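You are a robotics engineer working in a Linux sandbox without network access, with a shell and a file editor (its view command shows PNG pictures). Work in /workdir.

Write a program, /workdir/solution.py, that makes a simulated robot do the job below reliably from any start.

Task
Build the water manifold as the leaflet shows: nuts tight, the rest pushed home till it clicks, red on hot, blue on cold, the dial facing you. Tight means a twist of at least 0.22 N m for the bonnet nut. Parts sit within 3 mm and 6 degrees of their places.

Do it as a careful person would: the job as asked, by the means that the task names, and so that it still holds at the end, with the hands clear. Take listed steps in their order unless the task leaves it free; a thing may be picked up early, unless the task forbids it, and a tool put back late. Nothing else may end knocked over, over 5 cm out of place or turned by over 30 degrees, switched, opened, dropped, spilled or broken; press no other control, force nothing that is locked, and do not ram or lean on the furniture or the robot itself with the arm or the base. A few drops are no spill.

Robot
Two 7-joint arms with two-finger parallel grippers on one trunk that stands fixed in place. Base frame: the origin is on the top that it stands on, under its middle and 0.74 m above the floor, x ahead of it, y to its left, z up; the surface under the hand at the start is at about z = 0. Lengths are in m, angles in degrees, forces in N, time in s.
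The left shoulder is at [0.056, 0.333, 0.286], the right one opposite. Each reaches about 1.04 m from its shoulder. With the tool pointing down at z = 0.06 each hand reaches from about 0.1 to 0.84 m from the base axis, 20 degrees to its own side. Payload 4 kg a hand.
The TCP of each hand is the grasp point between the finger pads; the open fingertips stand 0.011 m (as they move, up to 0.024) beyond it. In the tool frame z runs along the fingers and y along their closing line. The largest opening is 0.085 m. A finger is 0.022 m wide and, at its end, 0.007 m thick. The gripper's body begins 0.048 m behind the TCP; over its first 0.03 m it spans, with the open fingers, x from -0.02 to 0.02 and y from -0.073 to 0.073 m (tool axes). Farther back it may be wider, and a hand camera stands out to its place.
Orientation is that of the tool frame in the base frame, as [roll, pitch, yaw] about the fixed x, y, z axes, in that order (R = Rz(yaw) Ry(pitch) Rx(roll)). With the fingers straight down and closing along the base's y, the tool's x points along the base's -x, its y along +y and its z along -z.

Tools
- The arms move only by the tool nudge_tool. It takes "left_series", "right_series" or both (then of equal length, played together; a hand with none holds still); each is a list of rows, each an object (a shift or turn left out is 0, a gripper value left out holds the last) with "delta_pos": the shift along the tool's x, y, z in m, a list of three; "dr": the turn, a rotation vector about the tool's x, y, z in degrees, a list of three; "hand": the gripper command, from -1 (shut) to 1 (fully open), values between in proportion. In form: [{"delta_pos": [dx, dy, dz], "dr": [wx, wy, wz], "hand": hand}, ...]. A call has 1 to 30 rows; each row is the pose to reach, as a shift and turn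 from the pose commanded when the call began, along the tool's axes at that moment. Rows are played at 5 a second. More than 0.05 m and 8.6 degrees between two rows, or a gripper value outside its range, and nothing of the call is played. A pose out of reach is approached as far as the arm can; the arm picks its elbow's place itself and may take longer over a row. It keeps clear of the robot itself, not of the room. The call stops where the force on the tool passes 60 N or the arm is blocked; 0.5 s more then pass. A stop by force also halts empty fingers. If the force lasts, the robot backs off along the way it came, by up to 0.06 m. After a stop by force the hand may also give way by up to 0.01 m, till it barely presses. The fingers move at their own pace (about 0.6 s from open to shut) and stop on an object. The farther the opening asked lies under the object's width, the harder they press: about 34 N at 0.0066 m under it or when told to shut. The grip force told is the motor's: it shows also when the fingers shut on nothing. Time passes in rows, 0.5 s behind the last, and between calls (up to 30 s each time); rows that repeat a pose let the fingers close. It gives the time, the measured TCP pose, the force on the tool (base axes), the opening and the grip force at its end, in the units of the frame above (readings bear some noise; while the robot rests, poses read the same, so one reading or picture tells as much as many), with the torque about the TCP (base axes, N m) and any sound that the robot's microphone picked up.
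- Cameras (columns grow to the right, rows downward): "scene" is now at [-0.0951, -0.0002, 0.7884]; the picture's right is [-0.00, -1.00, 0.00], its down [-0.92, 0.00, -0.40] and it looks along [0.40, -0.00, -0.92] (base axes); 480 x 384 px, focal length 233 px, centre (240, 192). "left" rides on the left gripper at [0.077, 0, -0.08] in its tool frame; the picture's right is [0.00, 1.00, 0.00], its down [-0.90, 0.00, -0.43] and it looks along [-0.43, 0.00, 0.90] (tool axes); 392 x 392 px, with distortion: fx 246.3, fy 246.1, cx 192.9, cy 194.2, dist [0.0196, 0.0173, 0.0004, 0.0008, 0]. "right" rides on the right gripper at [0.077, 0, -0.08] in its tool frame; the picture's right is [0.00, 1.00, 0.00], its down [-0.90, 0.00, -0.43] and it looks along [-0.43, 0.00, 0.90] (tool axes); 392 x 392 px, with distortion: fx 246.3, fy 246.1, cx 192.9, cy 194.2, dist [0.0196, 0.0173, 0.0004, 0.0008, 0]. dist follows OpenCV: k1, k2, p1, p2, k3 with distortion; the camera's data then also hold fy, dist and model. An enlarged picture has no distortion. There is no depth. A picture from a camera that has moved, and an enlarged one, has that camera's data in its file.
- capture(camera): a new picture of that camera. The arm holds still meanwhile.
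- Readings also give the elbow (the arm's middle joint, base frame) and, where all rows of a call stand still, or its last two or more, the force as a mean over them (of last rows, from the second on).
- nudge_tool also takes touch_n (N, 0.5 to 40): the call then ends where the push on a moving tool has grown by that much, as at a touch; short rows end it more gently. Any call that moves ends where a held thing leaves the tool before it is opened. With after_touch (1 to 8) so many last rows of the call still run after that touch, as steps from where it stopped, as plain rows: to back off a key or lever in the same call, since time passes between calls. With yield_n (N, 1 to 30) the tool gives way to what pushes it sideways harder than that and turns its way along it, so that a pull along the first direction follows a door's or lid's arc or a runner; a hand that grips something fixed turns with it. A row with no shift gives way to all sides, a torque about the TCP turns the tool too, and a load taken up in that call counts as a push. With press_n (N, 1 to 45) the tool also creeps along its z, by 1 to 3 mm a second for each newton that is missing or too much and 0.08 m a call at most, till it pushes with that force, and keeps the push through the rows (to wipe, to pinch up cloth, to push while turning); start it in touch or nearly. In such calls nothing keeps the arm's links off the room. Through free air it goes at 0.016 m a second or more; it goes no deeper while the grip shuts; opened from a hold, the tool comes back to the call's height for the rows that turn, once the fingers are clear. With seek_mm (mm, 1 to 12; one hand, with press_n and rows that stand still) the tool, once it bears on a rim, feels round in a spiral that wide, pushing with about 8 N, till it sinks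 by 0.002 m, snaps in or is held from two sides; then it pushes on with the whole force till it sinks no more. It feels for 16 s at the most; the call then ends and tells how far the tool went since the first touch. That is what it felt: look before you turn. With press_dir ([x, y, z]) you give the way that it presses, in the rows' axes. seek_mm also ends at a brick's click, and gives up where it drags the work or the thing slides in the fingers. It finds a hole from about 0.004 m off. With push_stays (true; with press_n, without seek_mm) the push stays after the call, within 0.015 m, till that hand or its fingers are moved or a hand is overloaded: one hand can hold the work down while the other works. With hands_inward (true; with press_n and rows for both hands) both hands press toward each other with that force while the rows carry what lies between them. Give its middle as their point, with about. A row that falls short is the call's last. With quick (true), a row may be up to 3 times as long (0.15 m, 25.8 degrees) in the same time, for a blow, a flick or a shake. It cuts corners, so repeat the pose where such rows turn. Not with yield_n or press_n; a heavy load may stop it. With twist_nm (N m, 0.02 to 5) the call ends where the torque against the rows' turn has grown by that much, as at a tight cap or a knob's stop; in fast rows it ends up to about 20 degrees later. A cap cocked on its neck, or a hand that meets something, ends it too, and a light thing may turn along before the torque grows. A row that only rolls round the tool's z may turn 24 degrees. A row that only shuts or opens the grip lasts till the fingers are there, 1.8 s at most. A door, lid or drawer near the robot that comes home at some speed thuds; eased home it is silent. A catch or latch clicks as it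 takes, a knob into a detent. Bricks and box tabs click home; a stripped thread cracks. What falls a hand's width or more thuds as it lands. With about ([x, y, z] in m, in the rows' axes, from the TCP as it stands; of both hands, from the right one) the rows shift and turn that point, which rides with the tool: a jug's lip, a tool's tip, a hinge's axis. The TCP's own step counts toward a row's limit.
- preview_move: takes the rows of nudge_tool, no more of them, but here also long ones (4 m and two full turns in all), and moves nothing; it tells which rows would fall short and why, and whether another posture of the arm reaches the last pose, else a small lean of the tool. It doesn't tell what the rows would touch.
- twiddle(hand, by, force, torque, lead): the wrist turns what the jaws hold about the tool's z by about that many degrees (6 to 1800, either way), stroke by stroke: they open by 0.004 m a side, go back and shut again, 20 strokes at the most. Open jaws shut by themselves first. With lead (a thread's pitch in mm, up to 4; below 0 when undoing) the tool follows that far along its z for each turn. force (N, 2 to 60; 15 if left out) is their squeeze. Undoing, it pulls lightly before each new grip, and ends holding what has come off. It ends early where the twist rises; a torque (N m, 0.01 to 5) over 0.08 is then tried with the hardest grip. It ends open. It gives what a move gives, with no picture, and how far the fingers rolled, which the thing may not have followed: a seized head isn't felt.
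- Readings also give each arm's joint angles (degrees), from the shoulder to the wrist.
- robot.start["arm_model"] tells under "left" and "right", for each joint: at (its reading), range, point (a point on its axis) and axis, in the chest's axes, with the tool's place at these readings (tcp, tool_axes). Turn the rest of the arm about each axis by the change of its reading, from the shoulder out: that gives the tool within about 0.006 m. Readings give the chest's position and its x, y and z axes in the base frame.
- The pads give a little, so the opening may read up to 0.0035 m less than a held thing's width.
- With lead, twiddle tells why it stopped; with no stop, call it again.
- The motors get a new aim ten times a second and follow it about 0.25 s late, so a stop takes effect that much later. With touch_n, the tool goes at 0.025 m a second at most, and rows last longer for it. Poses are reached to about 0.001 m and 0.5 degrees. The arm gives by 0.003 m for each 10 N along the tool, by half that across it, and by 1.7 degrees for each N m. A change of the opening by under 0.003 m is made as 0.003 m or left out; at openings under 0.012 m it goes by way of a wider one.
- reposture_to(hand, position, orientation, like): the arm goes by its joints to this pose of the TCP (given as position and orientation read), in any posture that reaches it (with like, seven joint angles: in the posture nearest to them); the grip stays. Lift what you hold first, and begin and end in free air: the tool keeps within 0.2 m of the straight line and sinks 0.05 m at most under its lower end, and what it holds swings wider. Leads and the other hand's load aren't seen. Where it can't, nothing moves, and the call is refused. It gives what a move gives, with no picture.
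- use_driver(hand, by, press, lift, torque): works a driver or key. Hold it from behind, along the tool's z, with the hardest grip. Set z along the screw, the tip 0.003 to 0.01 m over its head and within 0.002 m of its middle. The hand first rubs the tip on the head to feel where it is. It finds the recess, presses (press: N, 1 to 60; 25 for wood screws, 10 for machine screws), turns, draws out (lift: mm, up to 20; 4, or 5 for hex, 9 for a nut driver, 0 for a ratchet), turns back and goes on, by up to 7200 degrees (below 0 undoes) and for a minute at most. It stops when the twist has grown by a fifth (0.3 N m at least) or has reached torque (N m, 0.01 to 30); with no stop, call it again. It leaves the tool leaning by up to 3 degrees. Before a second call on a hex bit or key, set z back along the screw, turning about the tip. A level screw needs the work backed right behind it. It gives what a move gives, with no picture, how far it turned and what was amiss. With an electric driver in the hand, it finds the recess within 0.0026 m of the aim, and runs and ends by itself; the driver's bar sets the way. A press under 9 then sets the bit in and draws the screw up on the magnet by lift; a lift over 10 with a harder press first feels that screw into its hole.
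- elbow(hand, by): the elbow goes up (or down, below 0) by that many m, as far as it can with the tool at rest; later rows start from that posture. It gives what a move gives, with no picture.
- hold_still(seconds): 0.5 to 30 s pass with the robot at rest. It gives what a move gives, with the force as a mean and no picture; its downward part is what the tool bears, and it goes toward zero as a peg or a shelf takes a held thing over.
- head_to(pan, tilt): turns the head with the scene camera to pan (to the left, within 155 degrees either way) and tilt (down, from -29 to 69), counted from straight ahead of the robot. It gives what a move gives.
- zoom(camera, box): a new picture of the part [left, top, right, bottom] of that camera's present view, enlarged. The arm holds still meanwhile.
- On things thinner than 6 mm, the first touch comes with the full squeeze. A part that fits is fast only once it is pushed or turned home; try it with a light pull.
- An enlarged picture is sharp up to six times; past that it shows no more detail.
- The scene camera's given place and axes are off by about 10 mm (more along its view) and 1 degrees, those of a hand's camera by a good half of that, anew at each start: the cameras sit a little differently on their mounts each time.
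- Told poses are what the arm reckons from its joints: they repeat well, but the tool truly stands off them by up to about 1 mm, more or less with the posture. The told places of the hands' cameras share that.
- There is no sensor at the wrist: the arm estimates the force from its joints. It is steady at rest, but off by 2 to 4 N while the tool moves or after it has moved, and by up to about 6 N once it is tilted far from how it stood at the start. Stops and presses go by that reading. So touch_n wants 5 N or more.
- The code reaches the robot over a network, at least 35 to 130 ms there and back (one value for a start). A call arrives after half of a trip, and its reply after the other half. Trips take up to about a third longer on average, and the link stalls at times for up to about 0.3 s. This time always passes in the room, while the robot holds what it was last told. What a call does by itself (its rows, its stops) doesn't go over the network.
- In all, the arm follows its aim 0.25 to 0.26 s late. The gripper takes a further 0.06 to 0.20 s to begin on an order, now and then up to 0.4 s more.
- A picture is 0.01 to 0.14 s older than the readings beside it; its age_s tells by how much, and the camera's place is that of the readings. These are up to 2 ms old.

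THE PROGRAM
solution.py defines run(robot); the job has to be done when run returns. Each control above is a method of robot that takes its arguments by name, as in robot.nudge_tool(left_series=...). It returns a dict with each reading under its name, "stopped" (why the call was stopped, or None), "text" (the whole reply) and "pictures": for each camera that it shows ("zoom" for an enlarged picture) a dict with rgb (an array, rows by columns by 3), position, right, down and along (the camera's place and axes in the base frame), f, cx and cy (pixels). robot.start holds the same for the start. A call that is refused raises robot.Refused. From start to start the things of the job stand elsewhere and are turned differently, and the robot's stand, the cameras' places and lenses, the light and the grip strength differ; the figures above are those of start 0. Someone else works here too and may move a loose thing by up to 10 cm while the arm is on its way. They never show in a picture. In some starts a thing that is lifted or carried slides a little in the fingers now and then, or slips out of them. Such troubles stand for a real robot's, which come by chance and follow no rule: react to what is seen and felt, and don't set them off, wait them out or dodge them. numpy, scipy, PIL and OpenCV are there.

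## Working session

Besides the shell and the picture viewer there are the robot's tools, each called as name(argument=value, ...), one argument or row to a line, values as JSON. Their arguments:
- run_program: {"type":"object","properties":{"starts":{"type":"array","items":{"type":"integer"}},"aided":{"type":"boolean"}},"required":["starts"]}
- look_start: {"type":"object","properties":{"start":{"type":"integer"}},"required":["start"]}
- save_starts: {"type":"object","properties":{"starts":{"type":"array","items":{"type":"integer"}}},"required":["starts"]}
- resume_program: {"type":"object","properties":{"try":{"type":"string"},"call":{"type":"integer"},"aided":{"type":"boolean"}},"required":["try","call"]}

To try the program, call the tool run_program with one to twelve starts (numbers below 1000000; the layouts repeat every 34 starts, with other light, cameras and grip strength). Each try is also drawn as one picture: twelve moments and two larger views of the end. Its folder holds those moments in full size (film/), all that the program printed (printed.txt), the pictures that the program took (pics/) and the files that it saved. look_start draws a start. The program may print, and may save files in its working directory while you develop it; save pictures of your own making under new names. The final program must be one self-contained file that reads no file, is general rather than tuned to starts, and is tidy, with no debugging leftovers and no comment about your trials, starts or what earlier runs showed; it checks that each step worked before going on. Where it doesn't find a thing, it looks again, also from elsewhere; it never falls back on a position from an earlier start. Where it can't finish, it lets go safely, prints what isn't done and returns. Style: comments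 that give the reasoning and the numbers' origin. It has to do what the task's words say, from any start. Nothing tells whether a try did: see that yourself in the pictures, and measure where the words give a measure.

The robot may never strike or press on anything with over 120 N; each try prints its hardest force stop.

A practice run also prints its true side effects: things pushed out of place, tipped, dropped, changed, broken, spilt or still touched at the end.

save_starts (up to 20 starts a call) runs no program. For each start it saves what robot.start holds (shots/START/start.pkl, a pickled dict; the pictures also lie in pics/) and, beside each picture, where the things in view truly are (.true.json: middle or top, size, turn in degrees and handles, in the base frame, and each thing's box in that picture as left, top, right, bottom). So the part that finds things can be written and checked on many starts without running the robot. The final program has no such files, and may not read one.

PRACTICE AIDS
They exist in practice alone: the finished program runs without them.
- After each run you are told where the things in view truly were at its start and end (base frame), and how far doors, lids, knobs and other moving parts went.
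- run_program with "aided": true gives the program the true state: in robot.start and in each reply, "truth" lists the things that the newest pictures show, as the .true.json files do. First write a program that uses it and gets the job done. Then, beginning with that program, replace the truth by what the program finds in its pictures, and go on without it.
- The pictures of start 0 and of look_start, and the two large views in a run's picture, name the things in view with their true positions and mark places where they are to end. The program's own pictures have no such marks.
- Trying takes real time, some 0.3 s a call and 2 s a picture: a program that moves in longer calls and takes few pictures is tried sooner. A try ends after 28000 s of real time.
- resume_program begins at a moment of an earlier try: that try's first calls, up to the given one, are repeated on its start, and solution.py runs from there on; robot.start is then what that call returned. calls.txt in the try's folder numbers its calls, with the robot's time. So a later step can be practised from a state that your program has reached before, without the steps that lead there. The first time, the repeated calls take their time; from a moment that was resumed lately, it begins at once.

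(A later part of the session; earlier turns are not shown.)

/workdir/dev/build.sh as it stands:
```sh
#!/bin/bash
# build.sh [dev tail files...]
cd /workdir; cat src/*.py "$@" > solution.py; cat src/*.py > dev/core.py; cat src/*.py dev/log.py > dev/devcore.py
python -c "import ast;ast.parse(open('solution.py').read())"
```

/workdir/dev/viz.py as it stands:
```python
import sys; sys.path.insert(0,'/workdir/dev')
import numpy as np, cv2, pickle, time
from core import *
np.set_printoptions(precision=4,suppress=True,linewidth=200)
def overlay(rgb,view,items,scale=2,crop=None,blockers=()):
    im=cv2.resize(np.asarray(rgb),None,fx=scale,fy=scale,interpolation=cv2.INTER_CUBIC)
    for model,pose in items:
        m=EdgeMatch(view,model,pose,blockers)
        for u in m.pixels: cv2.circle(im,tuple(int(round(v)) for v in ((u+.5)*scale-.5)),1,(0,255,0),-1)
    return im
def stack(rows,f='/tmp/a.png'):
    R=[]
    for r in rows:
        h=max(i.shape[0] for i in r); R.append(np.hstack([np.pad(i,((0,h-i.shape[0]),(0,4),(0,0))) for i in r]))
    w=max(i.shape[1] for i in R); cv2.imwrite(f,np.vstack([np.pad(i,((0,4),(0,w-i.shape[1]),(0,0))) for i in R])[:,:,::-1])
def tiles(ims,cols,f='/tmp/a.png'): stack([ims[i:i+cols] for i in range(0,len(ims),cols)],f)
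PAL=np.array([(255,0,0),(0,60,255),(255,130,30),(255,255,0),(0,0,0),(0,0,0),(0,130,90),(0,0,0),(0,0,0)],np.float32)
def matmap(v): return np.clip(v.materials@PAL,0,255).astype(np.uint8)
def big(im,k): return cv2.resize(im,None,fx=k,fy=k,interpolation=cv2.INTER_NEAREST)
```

```bash
cd /workdir; cat src/8_fitter.py; cat dev/log.py; cat dev/st.py; cat dev/ed.py
```

```text
# ------------------------------------------------------------------------------------------------
# The job.
# ------------------------------------------------------------------------------------------------

TOUCH = 8            # N; the force reading wanders by up to 4 N while the arm moves
NUT_TORQUE = 0.33    # N m: half as much again as is asked; the fingers slip only at about 0.5
NUT_PITCH = 1.5      # mm
NUT_RUN = 1080       # degrees from where a nut first sits to where it is tight
# Where a part is offered to its seat, if it bears on the rim: the middle, then rings round it.
OFFSETS = [(0, 0)] + [(radius * math.cos(a), radius * math.sin(a))
                      for radius, first in ((2 * MM, 0), (3.5 * MM, 45)) for a in np.radians(np.add((0, 180, 90, 270), first))]


class Fitter:
    def __init__(self, robot):
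        self.room, self.steps = Room(robot), leaflet_steps()
        self.sight, self.planner = Sight(self.room), Planner(self.room)
        self.held = None  # the plan under way, with the hold as last measured

    # -- Taking and carrying ---------------------------------------------------------------------

    def pick(self, plan):
        """Takes a part after a close look at it. Returns False if that look calls for a new plan."""
        room, arm, part = self.room, plan.arm, plan.part
        room.go(arm, part.pose @ inverse(plan.hold) @ shift(-Z * APPROACH), plan.joints)
        room.failures.append((arm, arm.pose))  # until the part is in hand
        rest, centre = part.rest, part.centre
        self.sight.update(self.sight.hand_picture(arm, centre, 0.26))
        if part not in room.loose or part.rest != rest or norm(part.centre - centre) > 0.01:
            return False
        above, tool, lifted = way_in(part.pose @ inverse(plan.hold))
        cost, gap = self.planner.opening(room.obstacles(arm, but=part), part, tool, plan.width)
        if np.isinf(cost):
            return False
        arm.slide(above, gap=gap)
        if arm.slide(tool, stride=0.005, touch_n=TOUCH) and arm.misses(tool) < 0.004:
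            arm.set_gap(0)
        if abs(arm.gap - plan.width) > 3.5 * MM:  # the pads give by up to that much
            arm.set_gap(gap)
            arm.slide(above)
            self.sight.update(self.sight.hand_picture(arm, part.centre, 0.3))
            raise Setback(f"the fingers did not get hold of a {part.kind.name}")
        room.failures.pop()
        room.loose.remove(part)
        self.held = plan._replace(hold=self.hold_at_rest(plan))
        arm.play([shift(Z * LIFT) @ tool, *(between(shift(Z * LIFT) @ tool, lifted, share) for share in (0.2, 0.4, 0.7, 1, 1))])
        self.check_held()
        return True

    def picture_of_held(self, arm, kind, hold):
        return self.sight.hand_picture(arm, apply(arm.pose @ hold, kind.centre), 0.1 + 2 * kind.radius)

    def hold_at_rest(self, plan):
        """How a part sits in the fingers that have just closed. While it still rests on the bench
        its height is known, which makes one picture enough."""
        arm, part = plan.arm, plan.part
        if part.rest == LEANING:
            return plan.hold
        fit = settle([self.picture_of_held(arm, part.kind, plan.hold)], part, 1.5 * MM, self.room.part_solids())
        return inverse(arm.pose) @ (fit if fit and fit.score > STILL_THERE else part).pose

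    def check_held(self):
        arm, part = self.held.arm, self.held.part
        if arm.gap < self.held.width - 4 * MM and arm.gap < 0.7 * self.held.width:
            self.held = None
            self.sight.suspect(arm.pose[:3, 3])
            raise Setback(f"a {part.kind.name} slipped out of the fingers")

    def measure_hold(self):
        """Looks whether the part has slid in the fingers, as it can along and about the pads.
        Returns the view."""
        self.check_held()
        arm, kind, hold = self.held.arm, self.held.part.kind, self.held.hold
        view, pose = self.picture_of_held(arm, kind, hold), arm.pose @ hold
        x, y, z = arm.pose[:3, :3].T
        turns = [y] + [pose[:3, 0]] * (not kind.round)
        _, as_before, _ = judge([view], kind, pose, freedoms((x, y, z), (), 0.05 * MM), [])
        slid, score, _ = max((judge([view], kind, pose, freedoms((x, z), turns, doubt, doubt / MM * 2) + freedoms([y], (), 0.3 * MM), [])
                              for doubt in (1.5 * MM, 5 * MM)), key=lambda fit: fit[1])
        # One picture tells depth to about a millimetre only, so the earlier measure has the say in doubt.
        if score > as_before + 0.08 and norm(apply(slid, kind.hull) - apply(pose, kind.hull)).max() > 1.2 * MM:
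            self.held = self.held._replace(hold=inverse(arm.pose) @ slid)
        return view

    def carry(self, place, rise, out):
        """Brings the held part to `rise` m short of where `place(arm, part, hold, width)` puts it.
        Returns that pose of the part, and a view from there."""
        for _ in range(4):
            _, arm, part, hold, width, *_ = self.held
            placing = place(arm, part, hold, width)
            if not placing:
                raise Setback(f"the {part.kind.name} sits too badly in the fingers")
            self.room.go(arm, shift(out * rise) @ placing.goal @ inverse(hold), placing.joints, apply(hold, part.kind.hull))
            view = self.measure_hold()
            if norm(apply(self.held.hold, part.kind.hull) - apply(hold, part.kind.hull)).max() < 0.004:
                return placing.goal, view
            arm.slide(shift(out * 0.015) @ arm.pose)
        raise Setback(f"the {part.kind.name} keeps sliding in the fingers")

    def let_go(self):
        arm, width = self.held.arm, self.held.width
        arm.set_gap(width + RELEASE)
        self.held = None
        arm.slide(arm.pose @ shift(-Z * APPROACH), stride=0.012)

    def put_down(self, place):
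        """Sets the held part down on the bench, by touch."""
        arm, kind = self.held.arm, self.held.part.kind
        goal, _ = self.carry(place, APPROACH, Z)
        tool = goal @ inverse(self.held.hold)
        if arm.slide(shift(Z * 0.005) @ tool, stride=0.005, touch_n=TOUCH):
            arm.slide(shift(Z * -0.001) @ tool, stride=0.001, touch_n=TOUCH)
        self.check_held()
        self.let_go()
        self.room.loose.append(resting_part(kind, goal))
        self.sight.update(self.sight.hand_picture(arm, goal[:3, 3], 0.26))

    def empty_hand(self):
        """After a setback: whatever is still in the fingers goes back on the bench."""
        def place(arm, part, hold, width):
            spots = self.planner.free_spots(part, arm.pose[:3, 3])
            return self.planner.onto_bench(arm, part, hold, width, spots) or self.planner.anyhow(arm, part, hold, width)

        if self.held:
            self.check_held()
            self.put_down(place)

    # -- Putting in and making fast --------------------------------------------------------------

    def offer(self, slot, offset):
        """Brings the held part to its slot and slides it in by touch. Returns whether it went in."""
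        room, arm, kind = self.room, self.held.arm, slot.kind
        goal, view = self.carry(functools.partial(self.planner.into_slot, slot=slot), slot.entry + STANDOFF, slot.out)
        seeming = self.sight.local_shift(view, room.part_solids() + moved(arm.pose @ self.held.hold, kind.solids))
        home = shift(seeming + slot.pose[:3, :2] @ offset) @ goal @ inverse(self.held.hold)
        # The last rows are of 1.5 mm, since the arm stops a row late: that adds no more than 6 N.
        if arm.slide(shift(slot.out * (slot.entry + 3 * MM)) @ home, stride=0.004, touch_n=TOUCH):
            arm.slide(shift(slot.out * (slot.loose - 1.5 * MM)) @ home, stride=0.0015, touch_n=TOUCH + 2)
        if (arm.pose[:3, 3] - home[:3, 3]) @ slot.out < slot.loose + 3.5 * MM:
            self.check_held()
            return True
        arm.slide(shift(slot.out * (slot.entry + STANDOFF)) @ home, stride=0.005)
        return False

    def push(self, arm, way, force):
        """Pushes on until the force has grown by so much. The arm gives 0.3 mm for each newton."""
        arm.slide(shift(way * (4 * MM + 0.45 * MM * force)) @ arm.pose, stride=0.001, touch_n=force)

    def put_in(self, slot):
        """Puts the held part into its slot, and looks that it has stayed there."""
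        room, arm, family = self.room, self.held.arm, slot.kind.family
        clicks = room.link.clicks
        if not any(self.offer(slot, offset) for offset in OFFSETS):
            raise Setback(f"{slot} did not find its seat")
        if family not in ("cartridge", "nut") and room.link.clicks == clicks:
            self.push(arm, -slot.out, 20)  # the pads hold about 25 N
        self.let_go()
        slot.part = Part(slot.kind, slot.pose)
        room.fitted.append(slot.part)
        if room.link.clicks == clicks:
            self.confirm(arm, slot)
        slot.done = family == "cartridge" or room.link.clicks > clicks  # a cartridge just drops in

    def seen_in(self, arm, slot):
        """The pose of the part in a slot as a hand camera sees it, or None if it doesn't."""
        view = self.sight.hand_picture(arm, slot.part.centre, 0.2)
        ways = (freedoms([slot.out], (), 2.5 * MM) + freedoms(slot.pose[:3, :2].T, (), 0.4 * MM)
                + freedoms((), [Z] * (not slot.kind.round), 0, 8))
        pose, score, share_seen = judge([view], slot.kind, shift(slot.out * slot.loose) @ slot.pose, ways,
                                        self.room.part_solids(but=slot.part))
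        return pose if score > 0.55 and share_seen > 0.3 else None

    def confirm(self, arm, slot):
        """Looks at the part in a slot, if need be from other sides. One that isn't there is lost."""
        for yaw in (None, 0, 60, -60):
            if yaw is not None:
                angles = itertools.product(range(yaw - 20, yaw + 21, 20), (-15, 0))
                tools, joints, cost = self.room.viewpoints(arm, slot.part.centre, 0.24, angles)
                if np.isinf(cost.min()):
                    continue
                self.room.go(arm, tools[cost.argmin()], joints[cost.argmin()])
            if (pose := self.seen_in(arm, slot)) is not None:
                return pose
        self.room.fitted.remove(slot.part)
        self.sight.suspect(slot.part.centre)
        slot.part = None
        raise Setback(f"{slot} has not stayed in its seat")

    def go_above(self, tools, gap, part):
        arm, tool, joints = self.planner.from_above(tools, gap, part)
        self.room.go(arm, shift(Z * APPROACH) @ tool, joints)
        arm.set_gap(gap)
        return arm, tool

    def press_home(self, slot):
        """Presses on a part's outer end with the shut fingers, harder and harder until it clicks."""
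        link, end = self.room.link, apply(slot.pose, Z * (slot.kind.hull[:, 2].max() + slot.loose + 6 * MM))
        if slot.out[2] > 0.5:  # with the fingertips
            tools = [shift(end + Z * fingertip(0)) @ turn(Z, yaw) @ DOWN for yaw in range(0, 360, 15)]
        else:  # with the fingers' sides
            tools = [shift(end + slot.out * 0.011 + Z * (fingertip(0) - 0.01)) @ turn(Z, yaw) @ DOWN for yaw in (0, 180)]
        arm, tool = self.go_above(np.array(tools), 0, slot.part)
        clicks = link.clicks
        arm.slide(tool, stride=0.005, touch_n=TOUCH)
        arm.slide(shift(-slot.out * 0.012) @ tool, stride=0.001, touch_n=TOUCH)
        for force in (34, 40):  # such parts take 6 to 30 N
            if link.clicks == clicks:
                self.push(arm, -slot.out, force)
        arm.slide(tool)
        arm.slide(shift(Z * APPROACH) @ tool)
        if link.clicks == clicks:
            self.confirm(arm, slot)
            raise Setback(f"{slot} did not click")

    def tighten(self, slot):
        """Screws a nut down until the wrist feels the torque."""
        grip = slot.pose[:3, 3] + Z * (slot.loose + 3 * MM + fingertip(0.037))
        arm, tool = self.go_above(np.array([shift(grip) @ turn(Z, yaw) @ DOWN for yaw in range(0, 360, 15)]), 0.052, slot.part)
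        turned, tight = 0, False
        if arm.slide(tool, stride=0.005, touch_n=TOUCH):
            while not tight and turned < 2 * NUT_RUN:
                text = self.room.link.call("twiddle", hand=arm.name, by=720, lead=NUT_PITCH, torque=NUT_TORQUE, force=20)["text"]
                rolled = abs(float(re.search(r"fingers rolled: *(-?[\d.]+)", text)[1]))
                tight, turned = "rose to the torque" in text, turned + max(rolled, 200)
        arm.slide(shift(Z * APPROACH) @ arm.pose, stride=0.012)
        if not tight:
            raise Setback(f"{slot} did not come tight")

    # -- The order of work -----------------------------------------------------------------------

    def carry_out(self, plan, slot):
        """Takes a part to its slot, or without one to the place on the bench that was planned."""
        if not self.pick(plan):
            return
        if slot:
            self.put_in(slot)
        else:
            goals = plan.placing.goal[None]
            self.put_down(lambda *how: self.planner.placing(*how, goals, APPROACH, Z))

    def advance(self, slots):
        """Does the next thing for a step. Returns False once there is nothing left to do."""
        self.empty_hand()
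        for slot in slots:
            if slot.part and not slot.done and slot.tries < 3:
                slot.tries += 1
                self.tighten(slot) if slot.kind.family == "nut" else self.press_home(slot)
                slot.done = True
                return True
        empty = [slot for slot in slots if not slot.part]
        if empty:
            self.sight.take_stock([slot.kind for slot in empty])
            self.carry_out(*self.planner.next_move(empty))
        return bool(empty)

    def make_room(self):
        self.empty_hand()
        self.sight.take_stock([])
        plan = self.planner.early_move(self.steps)
        if plan:
            self.carry_out(plan, None)
        return bool(plan)

    def build(self):
        if not persist(self.sight.calibrate, 2):
            return
        persist(self.make_room, 4)
        self.assemble()

    def assemble(self):
        for slots in self.steps:
            if not persist(lambda: self.advance(slots), 6 * len(slots) + 8):
                break  # the leaflet's order is binding

    def withdraw(self):
        persist(self.empty_hand, 3)
        for arm in self.room.arms:
            persist(lambda: self.room.park(arm), 2)


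def persist(action, times):
    """Repeats an action until it has nothing left to do. Returns whether it got that far."""
    for _ in range(times):
        try:
            if not action():
                return True
        except Setback as setback:
            print(f"Setback: {setback}.")
    return False


def run(robot):
    fitter = Fitter(robot)
    fitter.build()
    fitter.withdraw()
    undone = [str(slot) for slots in fitter.steps for slot in slots if not slot.done]
    print(f"Not done: {', '.join(undone)}." if undone else "The manifold is built.")


# ---- dev logging tail ----
import pickle, time, traceback
np.set_printoptions(precision=1, suppress=True, linewidth=220)
_LOG = open('log.txt', 'w') if __name__ != 'devcore' else __import__('sys').stdout; _S = dict(F=None, n=0, depth=0, t0=time.time(), views=[], truth={})
def L(*a):
    F = _S['F']; c = F.room.link.readings['clock'] if F else 0
    print(f"{_S['n']:4d} {c:6.0f} {time.time()-_S['t0']:5.0f} " + '  ' * _S['depth'], *a, file=_LOG, flush=True)
_print = print
def print(*a, **k):
    if 'file' in k: return _print(*a, **k)
    L('PRINT', *a); _S['p'] = _S.get('p', 0) + 1
    if _S['p'] < 7 or a[0].startswith(('Not', 'The')): _print(*a)
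def _d(x):
    if isinstance(x, Part): return f"<{x.kind.name} {x.rest} {x.centre*1000} s{x.score:.2f}>"
    if isinstance(x, Slot): return f"<{x.kind.family}@{x.pose[1,3]*1000:.0f}>"
    if isinstance(x, (Arm, Kind)): return x.name
    if isinstance(x, Plan): return f"Plan({x.cost:.1f} {x.arm.name} {_d(x.part)} w{x.width*1000:.0f} tilt {tilt_of(x.part.pose@inverse(x.hold)):.0f}/{tilt_of(x.placing.goal@inverse(x.hold)):.0f})"
    if isinstance(x, np.ndarray) and x.shape == (4, 4): return f"[{x[:3,3]*1000} z{np.round(x[:3,2],2).tolist()}]"
    if isinstance(x, np.ndarray) and x.shape == (3,): return f"{x*1000}"
    if isinstance(x, np.ndarray): return f"arr{x.shape}"
    if isinstance(x, (tuple, list)): return '(' + ', '.join(_d(v) for v in x[:6]) + ')' if len(x) < 7 else f'list{len(x)}'
    if isinstance(x, float): return f"{x:.4g}"
    if isinstance(x, View): return 'view'
    if callable(x): return 'fn'
    return str(x)[:60]
def _wrap(cls, name, after=None):
    if not hasattr(cls, name): return
    f = getattr(cls, name)
    def g(self, *a, **k):
        L(f"{name}", *map(_d, a)); _S['depth'] += 1
        try: r = f(self, *a, **k)
        except Setback as e:
            _S['depth'] -= 1; L(f"!{name}: {e}"); raise
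        _S['depth'] -= 1
        if r is not None or after: L(f"={name}", _d(r) if r is not None else '', after(self) if after else '')
        return r
    setattr(cls, name, g)
_call = Link.call
def _logged(self, control, **k):
    if time.time() - _S['t0'] > LIMIT: raise TimeoutError('dev limit')
    try: r = _call(self, control, **k)
    except Setback:
        _S['n'] += 1; L('REFUSED', k, 'from', self.readings[k['hand'] + '_joint angles'] if 'hand' in k else ''); raise
    _S['n'] += 1
    if control == 'zoom': _S['pic'] = r['pictures']['zoom']
    for t in r.get('truth') or []: _S['truth'].setdefault(_S['n'], []).append(t)
    F = _S['F']
    heard = [l for l in r['text'].splitlines() if l.startswith(('heard', 'stopped', 'fingers rolled'))]
    heard = [l.split(': the force on the tool changed')[0] for l in heard]
    if control in ('nudge_tool', 'twiddle') or heard:
        side = k.get('hand') or ('left' if 'left_series' in k else 'right'); arm = F.room.arms[side == 'right']
        rows = k.get(side + '_series', [])
        L(f". {control[:5]} {side[0]} n{len(rows)} {({a:b for a,b in k.items() if 'series' not in a and a in ('touch_n','press_n','by','seek_mm','twist_nm')}) or ''} p{arm.pose[:3,3]*1000} gap {arm.gap*1000:.1f} f{arm.force}", *heard)
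    return r
Link.call = _logged
_snap = Camera.snapshot
def _snapshot(self, *a):
    v = _snap(self, *a); v.pic, v.cast = _S['pic'], self.cast; F = _S['F']
    import sys as _sys
    fr = _sys._getframe(); names = []
    while fr: names.append(fr.f_code.co_name); fr = fr.f_back
    names = [n for n in names if n not in ('g', '_snapshot', 'aim', 'picture', 'hand_picture', 'head_picture', 'picture_of_held')]
    held = getattr(F, 'held', None)
    _S['views'].append(dict(n=_S['n'], tag=names[0], cam=self.name, pic=_S['pic'], camera=v.camera, cast=self.cast, blockers=v.blockers,
                            tool=self.pose if isinstance(self, Arm) else None, gap=self.gap if isinstance(self, Arm) else None,
                            held=held and (held.part.kind.name, held.hold), loose=[(p.kind.name, p.pose, p.rest, p.score) for p in F.room.loose],
                            fitted=[(p.kind.name, p.pose) for p in F.room.fitted], leaflet=F.room.leaflet))
    L('. view', self.name, names[0]); return v
Camera.snapshot = _snapshot
_judge = judge
def judge(views, kind, pose, ways, others):
    r = _judge(views, kind, pose, ways, others)
    import sys as _sys
    who = _sys._getframe(1).f_code.co_name; who2 = _sys._getframe(2).f_code.co_name
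    if who != 'settle' or who2 == 'hold_at_rest':
        L(f"judge {who} {kind.name} moved {(apply(r[0],kind.centre)-apply(pose,kind.centre))*1000} turned {rotation_between(pose,r[0])} score {r[1]:.2f} seen {r[2]:.2f}")
    return r
for _n in [n for n, v in vars(Fitter).items() if callable(v) and not n.startswith('_') and n not in ('check_held', 'picture_of_held', 'empty_hand', 'advance', 'carry_out', 'assemble', 'build')]: _wrap(Fitter, _n)
for _n in ('calibrate', 'survey', 'look_closer', 'take_stock'): _wrap(Sight, _n, lambda s: f"missing {[k.name for k in s.missing()]}")
_wrap(Sight, 'local_shift'); _wrap(Planner, 'next_move'); _wrap(Room, 'travel')
_init = Fitter.__init__
def _finit(self, robot):
    _init(self, robot); _S['F'] = self
Fitter.__init__ = _finit
import copyreg, io, os, zlib
class _P(pickle.Pickler):
    def persistent_id(self, o):
        if isinstance(o, Kind): return ('kind', o.name)
        if o is _S['F'].room.link.robot: return ('robot',)
        if isinstance(o, type) and o.__name__ in ('Fitter','Room','Link','Camera','Arm','Sight','Planner','Part','Slot','Plan','Placing','View'): return ('class', o.__name__)
        if isinstance(o, View): return ('view', o.pic, o.camera, o.cast, o.blockers)
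class _U(pickle.Unpickler):
    def persistent_load(self, p):
        if p[0] == 'kind': return KINDS[p[1]]
        if p[0] == 'robot': return self.robot
        if p[0] == 'class': return globals()[p[1]]
        v = View(*p[1:]); v.pic, v.cast = p[1], p[3]; return v
def _dump(tag):
    with open(f"state_{_S['n']:04d}_{tag}.pk", 'wb') as f: _P(f).dump(_S['F'])
def _undump(path, robot):
    u = _U(open(path, 'rb')); u.robot = robot; return u.load()
_adv = Fitter.advance
def _advance(self, slots):
    _dump('adv')
    try: return _adv(self, slots)
    except Setback:
        _dump('fail'); raise
Fitter.advance = _advance
_run = run
RESUME = None
LIMIT = 1700
def _resume(robot):
    import glob
    F = _S['F'] = _undump(glob.glob(f'/workdir/runs/{RESUME[0]}/state_{RESUME[1]:04d}_*.pk')[0], robot); _S['n'] = RESUME[1]
    F.room.link.readings.update(robot.start)
    if 'EXPERIMENT' in globals(): return EXPERIMENT(F)
    F.assemble(); F.withdraw(); _print([str(s) for ss in F.steps for s in ss if not s.done])
def run(robot):
    try: (_resume if RESUME else _run)(robot)
    except Exception:
        L(traceback.format_exc()); _print(traceback.format_exc()[-900:])
    F = _S['F']
    pickle.dump(dict(views=_S['views'], truth=_S['truth'], bench=[a.bench for a in F.room.arms], head=F.room.head.bench,
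                     correction=[a.correction for a in F.room.arms], start=dict(robot.start)), open('views.pkl', 'wb'))
    _print(f"calls {_S['n']} clock {F.room.link.readings['clock']:.0f} real {time.time()-_S['t0']:.0f}")
import sys,glob; sys.path.insert(0,'/workdir/dev')
import devcore
from devcore import *
from devcore import _undump,_S,_d
from builtins import print
class Fake: Refused=Exception
def state(run,n,tag='*',log=False):
    F=_undump(sorted(glob.glob(f'/workdir/runs/{run}/state_{n:04d}_{tag}.pk'))[-1],Fake()); _S['F']=F
    if not log: devcore.L=lambda *a:0
    return F
D_=_d
def views(run): return pickle.load(open(f'/workdir/runs/{run}/views.pkl','rb'))
def mkview(d): return View(d['pic'],d['camera'],d['cast'],d['blockers'])
def explain(F,arm,goal,joints,load,top=12):
    room=F.room; solids=room.obstacles(arm)
    print('from',arm.joints,_d(arm.pose),'to',joints,_d(goal))
    for i,route in enumerate(room.routes(arm,(arm.pose,arm.joints),(goal,joints))):
        if i>=top: break
        P,T=map(np.concatenate,zip(*(room.stretch(arm,a,b) for a,b in zip(route,route[1:]))))
        h=room.hand_room(T,arm.gap,solids,load); a=room.arm_room(arm,P)
        print(i,len(route),f'hand {h.min()*1000:.0f} at {T[h.argmin(),:3,3]*1000} ends {h[[0,-1]]*1000} arm {a.min()*1000:.0f} at {T[a.argmin(),:3,3]*1000} ends {a[[0,-1]]*1000}')
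from viz import tiles,matmap
def crop(d,p,w=0.06,size=150,im=None):
    v=mkview(d); u=v.project(p); h=w/v.pixel_size(p); M=np.float32([[size/2/h,0,size/2-u[0]*size/2/h],[0,size/2/h,size/2-u[1]*size/2/h]])
    return cv2.warpAffine(d['pic']['rgb'] if im is None else im,M,(size,size),flags=cv2.INTER_CUBIC)
def parts(d): return [Part(KINDS[k],p,r,s) for k,p,r,s in d['loose']]+[Part(KINDS[k],p) for k,p in d['fitted']]
def sub(f, old, new, n=1):
    p='/workdir/src/'+f; s=open(p).read()
    assert s.count(old)==n, (f, s.count(old), old[:80])
    open(p,'w').write(s.replace(old,new))
def cut(f, start, end, new):
    """Replace from the line starting with `start` up to (not including) `end`."""
    p='/workdir/src/'+f; s=open(p).read()
    assert s.count(start)==1, (f, s.count(start), start)
    i=s.index(start); j=s.index(end,i+len(start)) if end else len(s)
    open(p,'w').write(s[:i]+new+s[j:])
```

```bash
cd /workdir; sed -i 's/^LIMIT = 1700/LIMIT = 4000/' dev/log.py; dev/build.sh dev/log.py; ls runs | tail; nproc; df -h . | tail -1; free -g
```

```text
017_start16
017_start2
017_start4
017_start5
017_start8
018_start0
019_start0
020_start0
020_start1
020_start2
2
/dev/vda        252G  3.1G   79G   4% /
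               total        used        free      shared  buff/cache   available
Mem:               3           0           3           0           0           3
Swap:              0           0           0
```

run_program(
  starts=[2,3,4,5],
  aided=true,
)

```text
start 2: the program ran to its end; ended at 1670 s after 540 calls; force stops 2, the hardest at 62 N; side effects: none; picture: runs/021_start2/film.png
truly, at the start (base frame, m): valve cartridge middle [0.33, 0.283, 0.026], turned -175.0 degrees; valve cartridge middle [0.097, 0.219, 0.026], turned 66.0 degrees; valve cartridge middle [0.255, -0.307, 0.026], turned -150.0 degrees; bonnet nut middle [0.235, 0.282, 0.008], turned 177.0 degrees; red valve wheel middle [0.16, -0.05, 0.01], turned 115.0 degrees; red pipe stub middle [0.238, -0.357, 0.016], turned -90.0 degrees; bonnet nut middle [0.423, 0.345, 0.008], turned -40.0 degrees; red valve wheel middle [0.16, -0.203, 0.01], turned 98.0 degrees; red pipe stub middle [0.238, 0.049, 0.016], turned -90.0 degrees; blue valve wheel middle [0.174, 0.237, 0.01], turned -111.0 degrees; blue pipe stub middle [0.238, -0.401, 0.016], turned -90.0 degrees; bonnet nut middle [0.49, -0.395, 0.008], turned 173.0 degrees; blue valve wheel middle [0.38, -0.601, 0.01], turned -77.0 degrees; blue pipe stub middle [0.238, 0.093, 0.016], turned -90.0 degrees; hammer arrester middle [0.245, 0.149, 0.013], turned -90.0 degrees; hammer arrester middle [0.027, -0.43, 0.013], turned -107.0 degrees
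truly, at the end (base frame, m): valve cartridge middle [0.376, -0.02, 0.088], turned 29.0 degrees; valve cartridge middle [0.375, -0.29, 0.088], turned -44.0 degrees; bonnet nut middle [0.375, -0.087, 0.082], turned 11.0 degrees; red valve wheel middle [0.376, -0.02, 0.112], turned -32.0 degrees; red pipe stub middle [0.299, -0.02, 0.046], turned 90.0 degrees; bonnet nut middle [0.375, -0.02, 0.082], turned 147.0 degrees; red valve wheel middle [0.375, -0.087, 0.112], turned -45.0 degrees; red pipe stub middle [0.274, -0.023, 0.021], turned 95.0 degrees; bonnet nut middle [0.375, -0.29, 0.082], turned -129.0 degrees; blue valve wheel middle [0.376, -0.223, 0.112], turned 168.0 degrees; blue pipe stub middle [0.298, -0.291, 0.043], turned 89.0 degrees; bonnet nut middle [0.375, -0.223, 0.082], turned 9.0 degrees; blue valve wheel middle [0.375, -0.29, 0.112], turned -62.0 degrees; blue pipe stub middle [0.299, -0.223, 0.046], turned 90.0 degrees; hammer arrester middle [0.245, 0.149, 0.013], turned -90.0 degrees; hammer arrester middle [0.027, -0.43, 0.013], turned -107.0 degrees
Setback: the fingers did not get hold of a bonnet nut.
Setback: the red pipe stub at y = 135 mm did not click.
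Setback: the red pipe stub at y = 135 mm did not click.
Setback: the red pipe stub at y = 135 mm has not stayed in its seat.
Setback: there is no free route for the right arm.
Setback: there is no free route for the right arm.
Not done: the red pipe stub at y = 68 mm, the blue pipe stub at y = -135 mm, the hammer arrester at y = 200 mm, the hammer arrester at y = -200 mm, the pressure gauge at y = -3 mm.
calls 540 clock 1670 real 1418

start 3: the program ran to its end; ended at 1617 s after 457 calls; force stops 0; side effects: none; picture: runs/021_start3/film.png
truly, at the start (base frame, m): valve cartridge middle [0.412, 0.476, 0.026], turned 22.0 degrees; valve cartridge middle [0.216, 0.086, 0.026], turned -164.0 degrees; valve cartridge middle [0.281, -0.421, 0.026], turned -84.0 degrees; valve cartridge middle [0.477, -0.122, 0.026], turned -113.0 degrees; bonnet nut middle [0.277, 0.32, 0.008], turned -163.0 degrees; red valve wheel middle [0.333, 0.475, 0.01], turned 14.0 degrees; red pipe stub middle [0.238, -0.207, 0.016], turned -90.0 degrees; bonnet nut middle [0.479, 0.094, 0.008], turned -81.0 degrees; red valve wheel middle [0.102, -0.22, 0.01], turned -50.0 degrees; red pipe stub middle [0.238, 0.199, 0.016], turned -90.0 degrees; bonnet nut middle [0.18, -0.411, 0.008], turned 156.0 degrees; blue valve wheel middle [0.258, 0.143, 0.01], turned -159.0 degrees; blue pipe stub middle [0.238, -0.251, 0.016], turned -90.0 degrees; bonnet nut middle [0.101, -0.09, 0.008], turned 43.0 degrees; blue valve wheel middle [0.406, -0.442, 0.01], turned 19.0 degrees; blue pipe stub middle [0.238, 0.243, 0.016], turned -90.0 degrees
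truly, at the end (base frame, m): valve cartridge middle [0.375, 0.13, 0.088], turned -132.0 degrees; valve cartridge middle [0.375, 0.063, 0.088], turned 52.0 degrees; valve cartridge middle [0.375, -0.073, 0.088], turned 103.0 degrees; bonnet nut middle [0.375, 0.13, 0.082], turned 106.0 degrees; red valve wheel middle [0.375, 0.13, 0.112], turned -62.0 degrees; red pipe stub middle [0.299, 0.063, 0.046], turned 90.0 degrees; bonnet nut middle [0.375, 0.063, 0.082], turned 107.0 degrees; red valve wheel middle [0.375, 0.063, 0.112], turned 162.0 degrees; red pipe stub middle [0.299, 0.13, 0.046], turned 90.0 degrees; bonnet nut middle [0.375, -0.14, 0.082], turned 150.0 degrees; blue valve wheel middle [0.375, -0.073, 0.112], turned 51.0 degrees; blue pipe stub middle [0.299, -0.14, 0.046], turned 90.0 degrees; bonnet nut middle [0.375, -0.073, 0.082], turned -127.0 degrees; blue valve wheel middle [0.376, -0.139, 0.112], turned -126.0 degrees; blue pipe stub middle [0.299, -0.073, 0.046], turned -90.0 degrees; hammer arrester middle [0.375, 0.195, 0.111], turned 99.0 degrees
Setback: there is no free route for the left arm.
Setback: there is no free route for the right arm.
The manifold is built.
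calls 457 clock 1617 real 1001

start 4: the program ran to its end; ended at 1600 s after 475 calls; force stops 0; side effects: none; picture: runs/021_start4/film.png
truly, at the start (base frame, m): valve cartridge middle [0.114, 0.231, 0.026], turned 179.0 degrees; valve cartridge middle [0.204, 0.063, 0.026], turned 148.0 degrees; valve cartridge middle [0.699, -0.19, 0.026], turned -153.0 degrees; valve cartridge middle [0.577, -0.299, 0.026], turned -18.0 degrees; bonnet nut middle [0.158, -0.129, 0.008], turned -45.0 degrees; red valve wheel middle [-0.042, 0.105, 0.01], turned -32.0 degrees; red pipe stub middle [0.421, -0.367, 0.016], turned -45.0 degrees; bonnet nut middle [0.27, 0.21, 0.008], turned -150.0 degrees; red valve wheel middle [0.453, -0.542, 0.01], turned 100.0 degrees; red pipe stub middle [0.134, -0.08, 0.016], turned -45.0 degrees; bonnet nut middle [0.568, -0.21, 0.008], turned 19.0 degrees; blue valve wheel middle [0.071, 0.075, 0.01], turned -45.0 degrees; blue pipe stub middle [0.452, -0.398, 0.016], turned -45.0 degrees; bonnet nut middle [0.214, -0.302, 0.008], turned -122.0 degrees; blue valve wheel middle [0.708, -0.29, 0.01], turned 128.0 degrees; blue pipe stub middle [0.103, -0.049, 0.016], turned -45.0 degrees
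truly, at the end (base frame, m): valve cartridge middle [0.327, -0.079, 0.088], turned 3.0 degrees; valve cartridge middle [0.47, -0.223, 0.088], turned 56.0 degrees; valve cartridge middle [0.423, -0.175, 0.088], turned 179.0 degrees; bonnet nut middle [0.327, -0.079, 0.082], turned 147.0 degrees; red valve wheel middle [0.28, -0.032, 0.112], turned -176.0 degrees; red pipe stub middle [0.273, -0.133, 0.046], turned 135.0 degrees; bonnet nut middle [0.279, -0.032, 0.082], turned 41.0 degrees; red valve wheel middle [0.327, -0.079, 0.112], turned -32.0 degrees; red pipe stub middle [0.226, -0.086, 0.046], turned -45.0 degrees; bonnet nut middle [0.47, -0.223, 0.082], turned -148.0 degrees; blue valve wheel middle [0.423, -0.175, 0.112], turned 162.0 degrees; blue pipe stub middle [0.416, -0.276, 0.046], turned -45.0 degrees; bonnet nut middle [0.423, -0.175, 0.082], turned -123.0 degrees; blue valve wheel middle [0.47, -0.223, 0.112], turned 65.0 degrees; blue pipe stub middle [0.369, -0.229, 0.046], turned 135.0 degrees; hammer arrester middle [0.233, 0.014, 0.111], turned 37.0 degrees
A view of the bench is left out: there is no free route for the right arm.
Setback: there is no free route for the right arm.
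Setback: there is no free route for the right arm.
Setback: the fingers did not get hold of a blue valve wheel.
The manifold is built.
calls 475 clock 1600 real 1022

start 5: the program ran to its end; ended at 1754 s after 519 calls; force stops 3, the hardest at 61 N; side effects: none; picture: runs/021_start5/film.png
truly, at the start (base frame, m): valve cartridge middle [0.439, 0.325, 0.026], turned 176.0 degrees; valve cartridge middle [0.449, 0.001, 0.026], turned -6.0 degrees; valve cartridge middle [0.442, -0.167, 0.026], turned -34.0 degrees; valve cartridge middle [0.098, -0.046, 0.026], turned -82.0 degrees; bonnet nut middle [0.199, 0.098, 0.008], turned 174.0 degrees; red valve wheel middle [0.091, 0.24, 0.01], turned 66.0 degrees; red pipe stub middle [0.238, -0.157, 0.016], turned -90.0 degrees; bonnet nut middle [0.453, 0.273, 0.008], turned -3.0 degrees; red valve wheel middle [0.201, -0.254, 0.01], turned 67.0 degrees; red pipe stub middle [0.238, 0.249, 0.016], turned -90.0 degrees; bonnet nut middle [0.254, 0.04, 0.008], turned -95.0 degrees; blue valve wheel middle [0.175, 0.369, 0.01], turned -153.0 degrees; blue pipe stub middle [0.238, -0.201, 0.016], turned -90.0 degrees; bonnet nut middle [0.263, -0.079, 0.008], turned 151.0 degrees; blue valve wheel middle [0.148, 0.012, 0.01], turned 154.0 degrees; blue pipe stub middle [0.238, 0.293, 0.016], turned -90.0 degrees
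truly, at the end (base frame, m): valve cartridge middle [0.375, 0.18, 0.088], turned 29.0 degrees; bonnet nut middle [0.375, 0.113, 0.082], turned 4.0 degrees; red valve wheel middle [0.375, 0.18, 0.112], turned -11.0 degrees; red pipe stub middle [0.299, 0.113, 0.046], turned 90.0 degrees; bonnet nut middle [0.375, 0.18, 0.082], turned -95.0 degrees; red valve wheel middle [0.375, 0.113, 0.112], turned -83.0 degrees; red pipe stub middle [0.299, 0.18, 0.046], turned 90.0 degrees; bonnet nut middle [0.375, -0.023, 0.082], turned 91.0 degrees; blue valve wheel middle [0.375, -0.023, 0.112], turned 56.0 degrees; blue pipe stub middle [0.299, -0.09, 0.046], turned -90.0 degrees; bonnet nut middle [0.375, -0.09, 0.082], turned -13.0 degrees; blue valve wheel middle [0.375, -0.09, 0.112], turned 17.0 degrees; blue pipe stub middle [0.299, -0.023, 0.046], turned 90.0 degrees; hammer arrester middle [0.375, 0.245, 0.111], turned -176.0 degrees; hammer arrester middle [0.375, -0.155, 0.111], turned -31.0 degrees; pressure gauge middle [0.175, -0.055, 0.011], turned -60.0 degrees
Setback: the blue pipe stub at y = -68 mm did not click.
Setback: the blue pipe stub at y = -68 mm did not click.
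Setback: the left arm was stopped: stopped (left hand): the held thing left the tool; the commanded pose is now the measured one.
Setback: a hammer arrester slipped out of the fingers.
Setback: there is no free route for the left arm.
Setback: there is no free route for the left arm.
Not done: the pressure gauge at y = -3 mm.
calls 519 clock 1754 real 1270
```

```bash
cd /workdir; grep -n -E "PRINT|REFUSED|stopped \(.*(60 N|passed|blocked|left the tool)" runs/021_start{2,3,4,5}/log.txt | cut -c1-260
```

```text
runs/021_start2/log.txt:9:   7     12    10      REFUSED {'hand': 'left', 'position': [0.32263067972192927, -0.06362735595025064, 0.2035540421750039], 'like': [56.28180837203557, 27.551636478284664, -1.0325074129013956e-14, 90.07118048409129, 5.329070518200751
runs/021_start2/log.txt:362: 192    625   398  PRINT Setback: the fingers did not get hold of a bonnet nut.
runs/021_start2/log.txt:366: 194    628   399        REFUSED {'hand': 'right', 'position': [0.3577884399484795, -0.33009999999999995, 1.1506291981090642], 'like': [0.0, -12.0, 0.0, 35.0, 0.0, 35.0, -90.0], 'orientation': [-58.00000000000001, 0.0, -90.0]} from 
runs/021_start2/log.txt:727: 359   1214   785  PRINT Setback: the red pipe stub at y = 135 mm did not click.
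runs/021_start2/log.txt:757: 375   1250   805  PRINT Setback: the red pipe stub at y = 135 mm did not click.
runs/021_start2/log.txt:789: 390   1290   828  PRINT Setback: the red pipe stub at y = 135 mm has not stayed in its seat.
runs/021_start2/log.txt:833: 419   1374   905  PRINT Setback: there is no free route for the right arm.
runs/021_start2/log.txt:842: 419   1374   919  PRINT Setback: there is no free route for the right arm.
runs/021_start2/log.txt:851: 419   1374   939  PRINT Setback: there is no free route for the right arm.
runs/021_start2/log.txt:860: 419   1374   954  PRINT Setback: there is no free route for the right arm.
runs/021_start2/log.txt:869: 419   1374   972  PRINT Setback: there is no free route for the right arm.
runs/021_start2/log.txt:878: 419   1374   992  PRINT Setback: there is no free route for the right arm.
runs/021_start2/log.txt:887: 419   1374  1010  PRINT Setback: there is no free route for the right arm.
runs/021_start2/log.txt:896: 419   1374  1028  PRINT Setback: there is no free route for the right arm.
runs/021_start2/log.txt:905: 419   1374  1047  PRINT Setback: there is no free route for the right arm.
runs/021_start2/log.txt:914: 419   1374  1066  PRINT Setback: there is no free route for the right arm.
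runs/021_start2/log.txt:923: 419   1374  1084  PRINT Setback: there is no free route for the right arm.
runs/021_start2/log.txt:932: 419   1374  1101  PRINT Setback: there is no free route for the right arm.
runs/021_start2/log.txt:941: 419   1374  1117  PRINT Setback: there is no free route for the right arm.
runs/021_start2/log.txt:950: 419   1374  1133  PRINT Setback: there is no free route for the right arm.
runs/021_start2/log.txt:959: 419   1374  1149  PRINT Setback: there is no free route for the right arm.
runs/021_start2/log.txt:968: 419   1374  1169  PRINT Setback: there is no free route for the right arm.
runs/021_start2/log.txt:977: 419   1374  1185  PRINT Setback: there is no free route for the right arm.
runs/021_start2/log.txt:986: 419   1374  1201  PRINT Setback: there is no free route for the right arm.
runs/021_start2/log.txt:995: 419   1374  1217  PRINT Setback: there is no free route for the right arm.
runs/021_start2/log.txt:1004: 419   1374  1232  PRINT Setback: there is no free route for the right arm.
runs/021_start2/log.txt:1013: 419   1374  1248  PRINT Setback: there is no free route for the right arm.
runs/021_start2/log.txt:1047: 442   1450  1297  PRINT Setback: there is no free route for the left arm.
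runs/021_start2/log.txt:1249: 519   1617  1391  PRINT Setback: the blue pipe stub at y = -135 mm did not click.
runs/021_start2/log.txt:1274: 529   1641  1404  PRINT Setback: the blue pipe stub at y = -135 mm did not click.
runs/021_start2/log.txt:1295: 538   1665  1416  PRINT Setback: the blue pipe stub at y = -135 mm did not click.
runs/021_start2/log.txt:1298: 540   1670  1418  PRINT Not done: the red pipe stub at y = 68 mm, the blue pipe stub at y = -135 mm, the hammer arrester at y = 200 mm, the hammer arrester at y = -200 mm, the pressure gauge at y = -3 mm.
runs/021_start3/log.txt:917: 423   1438   855  PRINT Setback: there is no free route for the left arm.
runs/021_start3/log.txt:927: 425   1464   887  PRINT Setback: there is no free route for the right arm.
runs/021_start3/log.txt:979: 457   1617  1001  PRINT The manifold is built.
runs/021_start4/log.txt:45:  41     95   118      PRINT A view of the bench is left out: there is no free route for the right arm.
runs/021_start4/log.txt:431: 201    926   618  PRINT Setback: there is no free route for the right arm.
runs/021_start4/log.txt:440: 201    926   640  PRINT Setback: there is no free route for the right arm.
runs/021_start4/log.txt:583: 266   1090   727  PRINT Setback: the fingers did not get hold of a blue valve wheel.
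runs/021_start4/log.txt:980: 433   1482   947          REFUSED {'hand': 'right', 'position': [0.5150169715086078, -0.3323643041872012, 0.16180604428691367], 'like': [-33.567538118930386, 59.72874451109937, -3.6637359812630166e-15, 84.92340978200116, -54.106882
runs/021_start4/log.txt:1069: 475   1600  1021  PRINT The manifold is built.
runs/021_start5/log.txt:847: 397   1420   843  PRINT Setback: the blue pipe stub at y = -68 mm did not click.
runs/021_start5/log.txt:869: 409   1452   858  PRINT Setback: the blue pipe stub at y = -68 mm did not click.
runs/021_start5/log.txt:997: 461   1570   927          . repos l n0  p[-116.   386.   103.8] gap 0.0 f[ 2.5  0.8 -0.3] stopped (left hand): the held thing left the tool; the commanded pose is now the measured one
runs/021_start5/log.txt:998: 461   1570   927        !travel: the left arm was stopped: stopped (left hand): the held thing left the tool; the commanded pose is now the measured one
runs/021_start5/log.txt:999: 461   1570   927      !carry: the left arm was stopped: stopped (left hand): the held thing left the tool; the commanded pose is now the measured one
runs/021_start5/log.txt:1000: 461   1570   927    !offer: the left arm was stopped: stopped (left hand): the held thing left the tool; the commanded pose is now the measured one
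runs/021_start5/log.txt:1001: 461   1570   927  !put_in: the left arm was stopped: stopped (left hand): the held thing left the tool; the commanded pose is now the measured one
runs/021_start5/log.txt:1002: 461   1570   927  PRINT Setback: the left arm was stopped: stopped (left hand): the held thing left the tool; the commanded pose is now the measured one.
runs/021_start5/log.txt:1003: 461   1570   927  PRINT Setback: a hammer arrester slipped out of the fingers.
runs/021_start5/log.txt:1125: 517   1718  1029  PRINT Setback: there is no free route for the left arm.
runs/021_start5/log.txt:1134: 517   1718  1050  PRINT Setback: there is no free route for the left arm.
runs/021_start5/log.txt:1143: 517   1718  1073  PRINT Setback: there is no free route for the left arm.
runs/021_start5/log.txt:1152: 517   1718  1092  PRINT Setback: there is no free route for the left arm.
runs/021_start5/log.txt:1161: 517   1718  1111  PRINT Setback: there is no free route for the left arm.
runs/021_start5/log.txt:1170: 517   1718  1129  PRINT Setback: there is no free route for the left arm.
runs/021_start5/log.txt:1179: 517   1718  1147  PRINT Setback: there is no free route for the left arm.
runs/021_start5/log.txt:1188: 517   1718  1167  PRINT Setback: there is no free route for the left arm.
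runs/021_start5/log.txt:1197: 517   1718  1188  PRINT Setback: there is no free route for the left arm.
runs/021_start5/log.txt:1206: 517   1718  1207  PRINT Setback: there is no free route for the left arm.
runs/021_start5/log.txt:1215: 517   1718  1224  PRINT Setback: there is no free route for the left arm.
runs/021_start5/log.txt:1224: 517   1718  1244  PRINT Setback: there is no free route for the left arm.
runs/021_start5/log.txt:1233: 517   1718  1261  PRINT Setback: there is no free route for the left arm.
runs/021_start5/log.txt:1236: 519   1754  1270  PRINT Not done: the pressure gauge at y = -3 mm.
```

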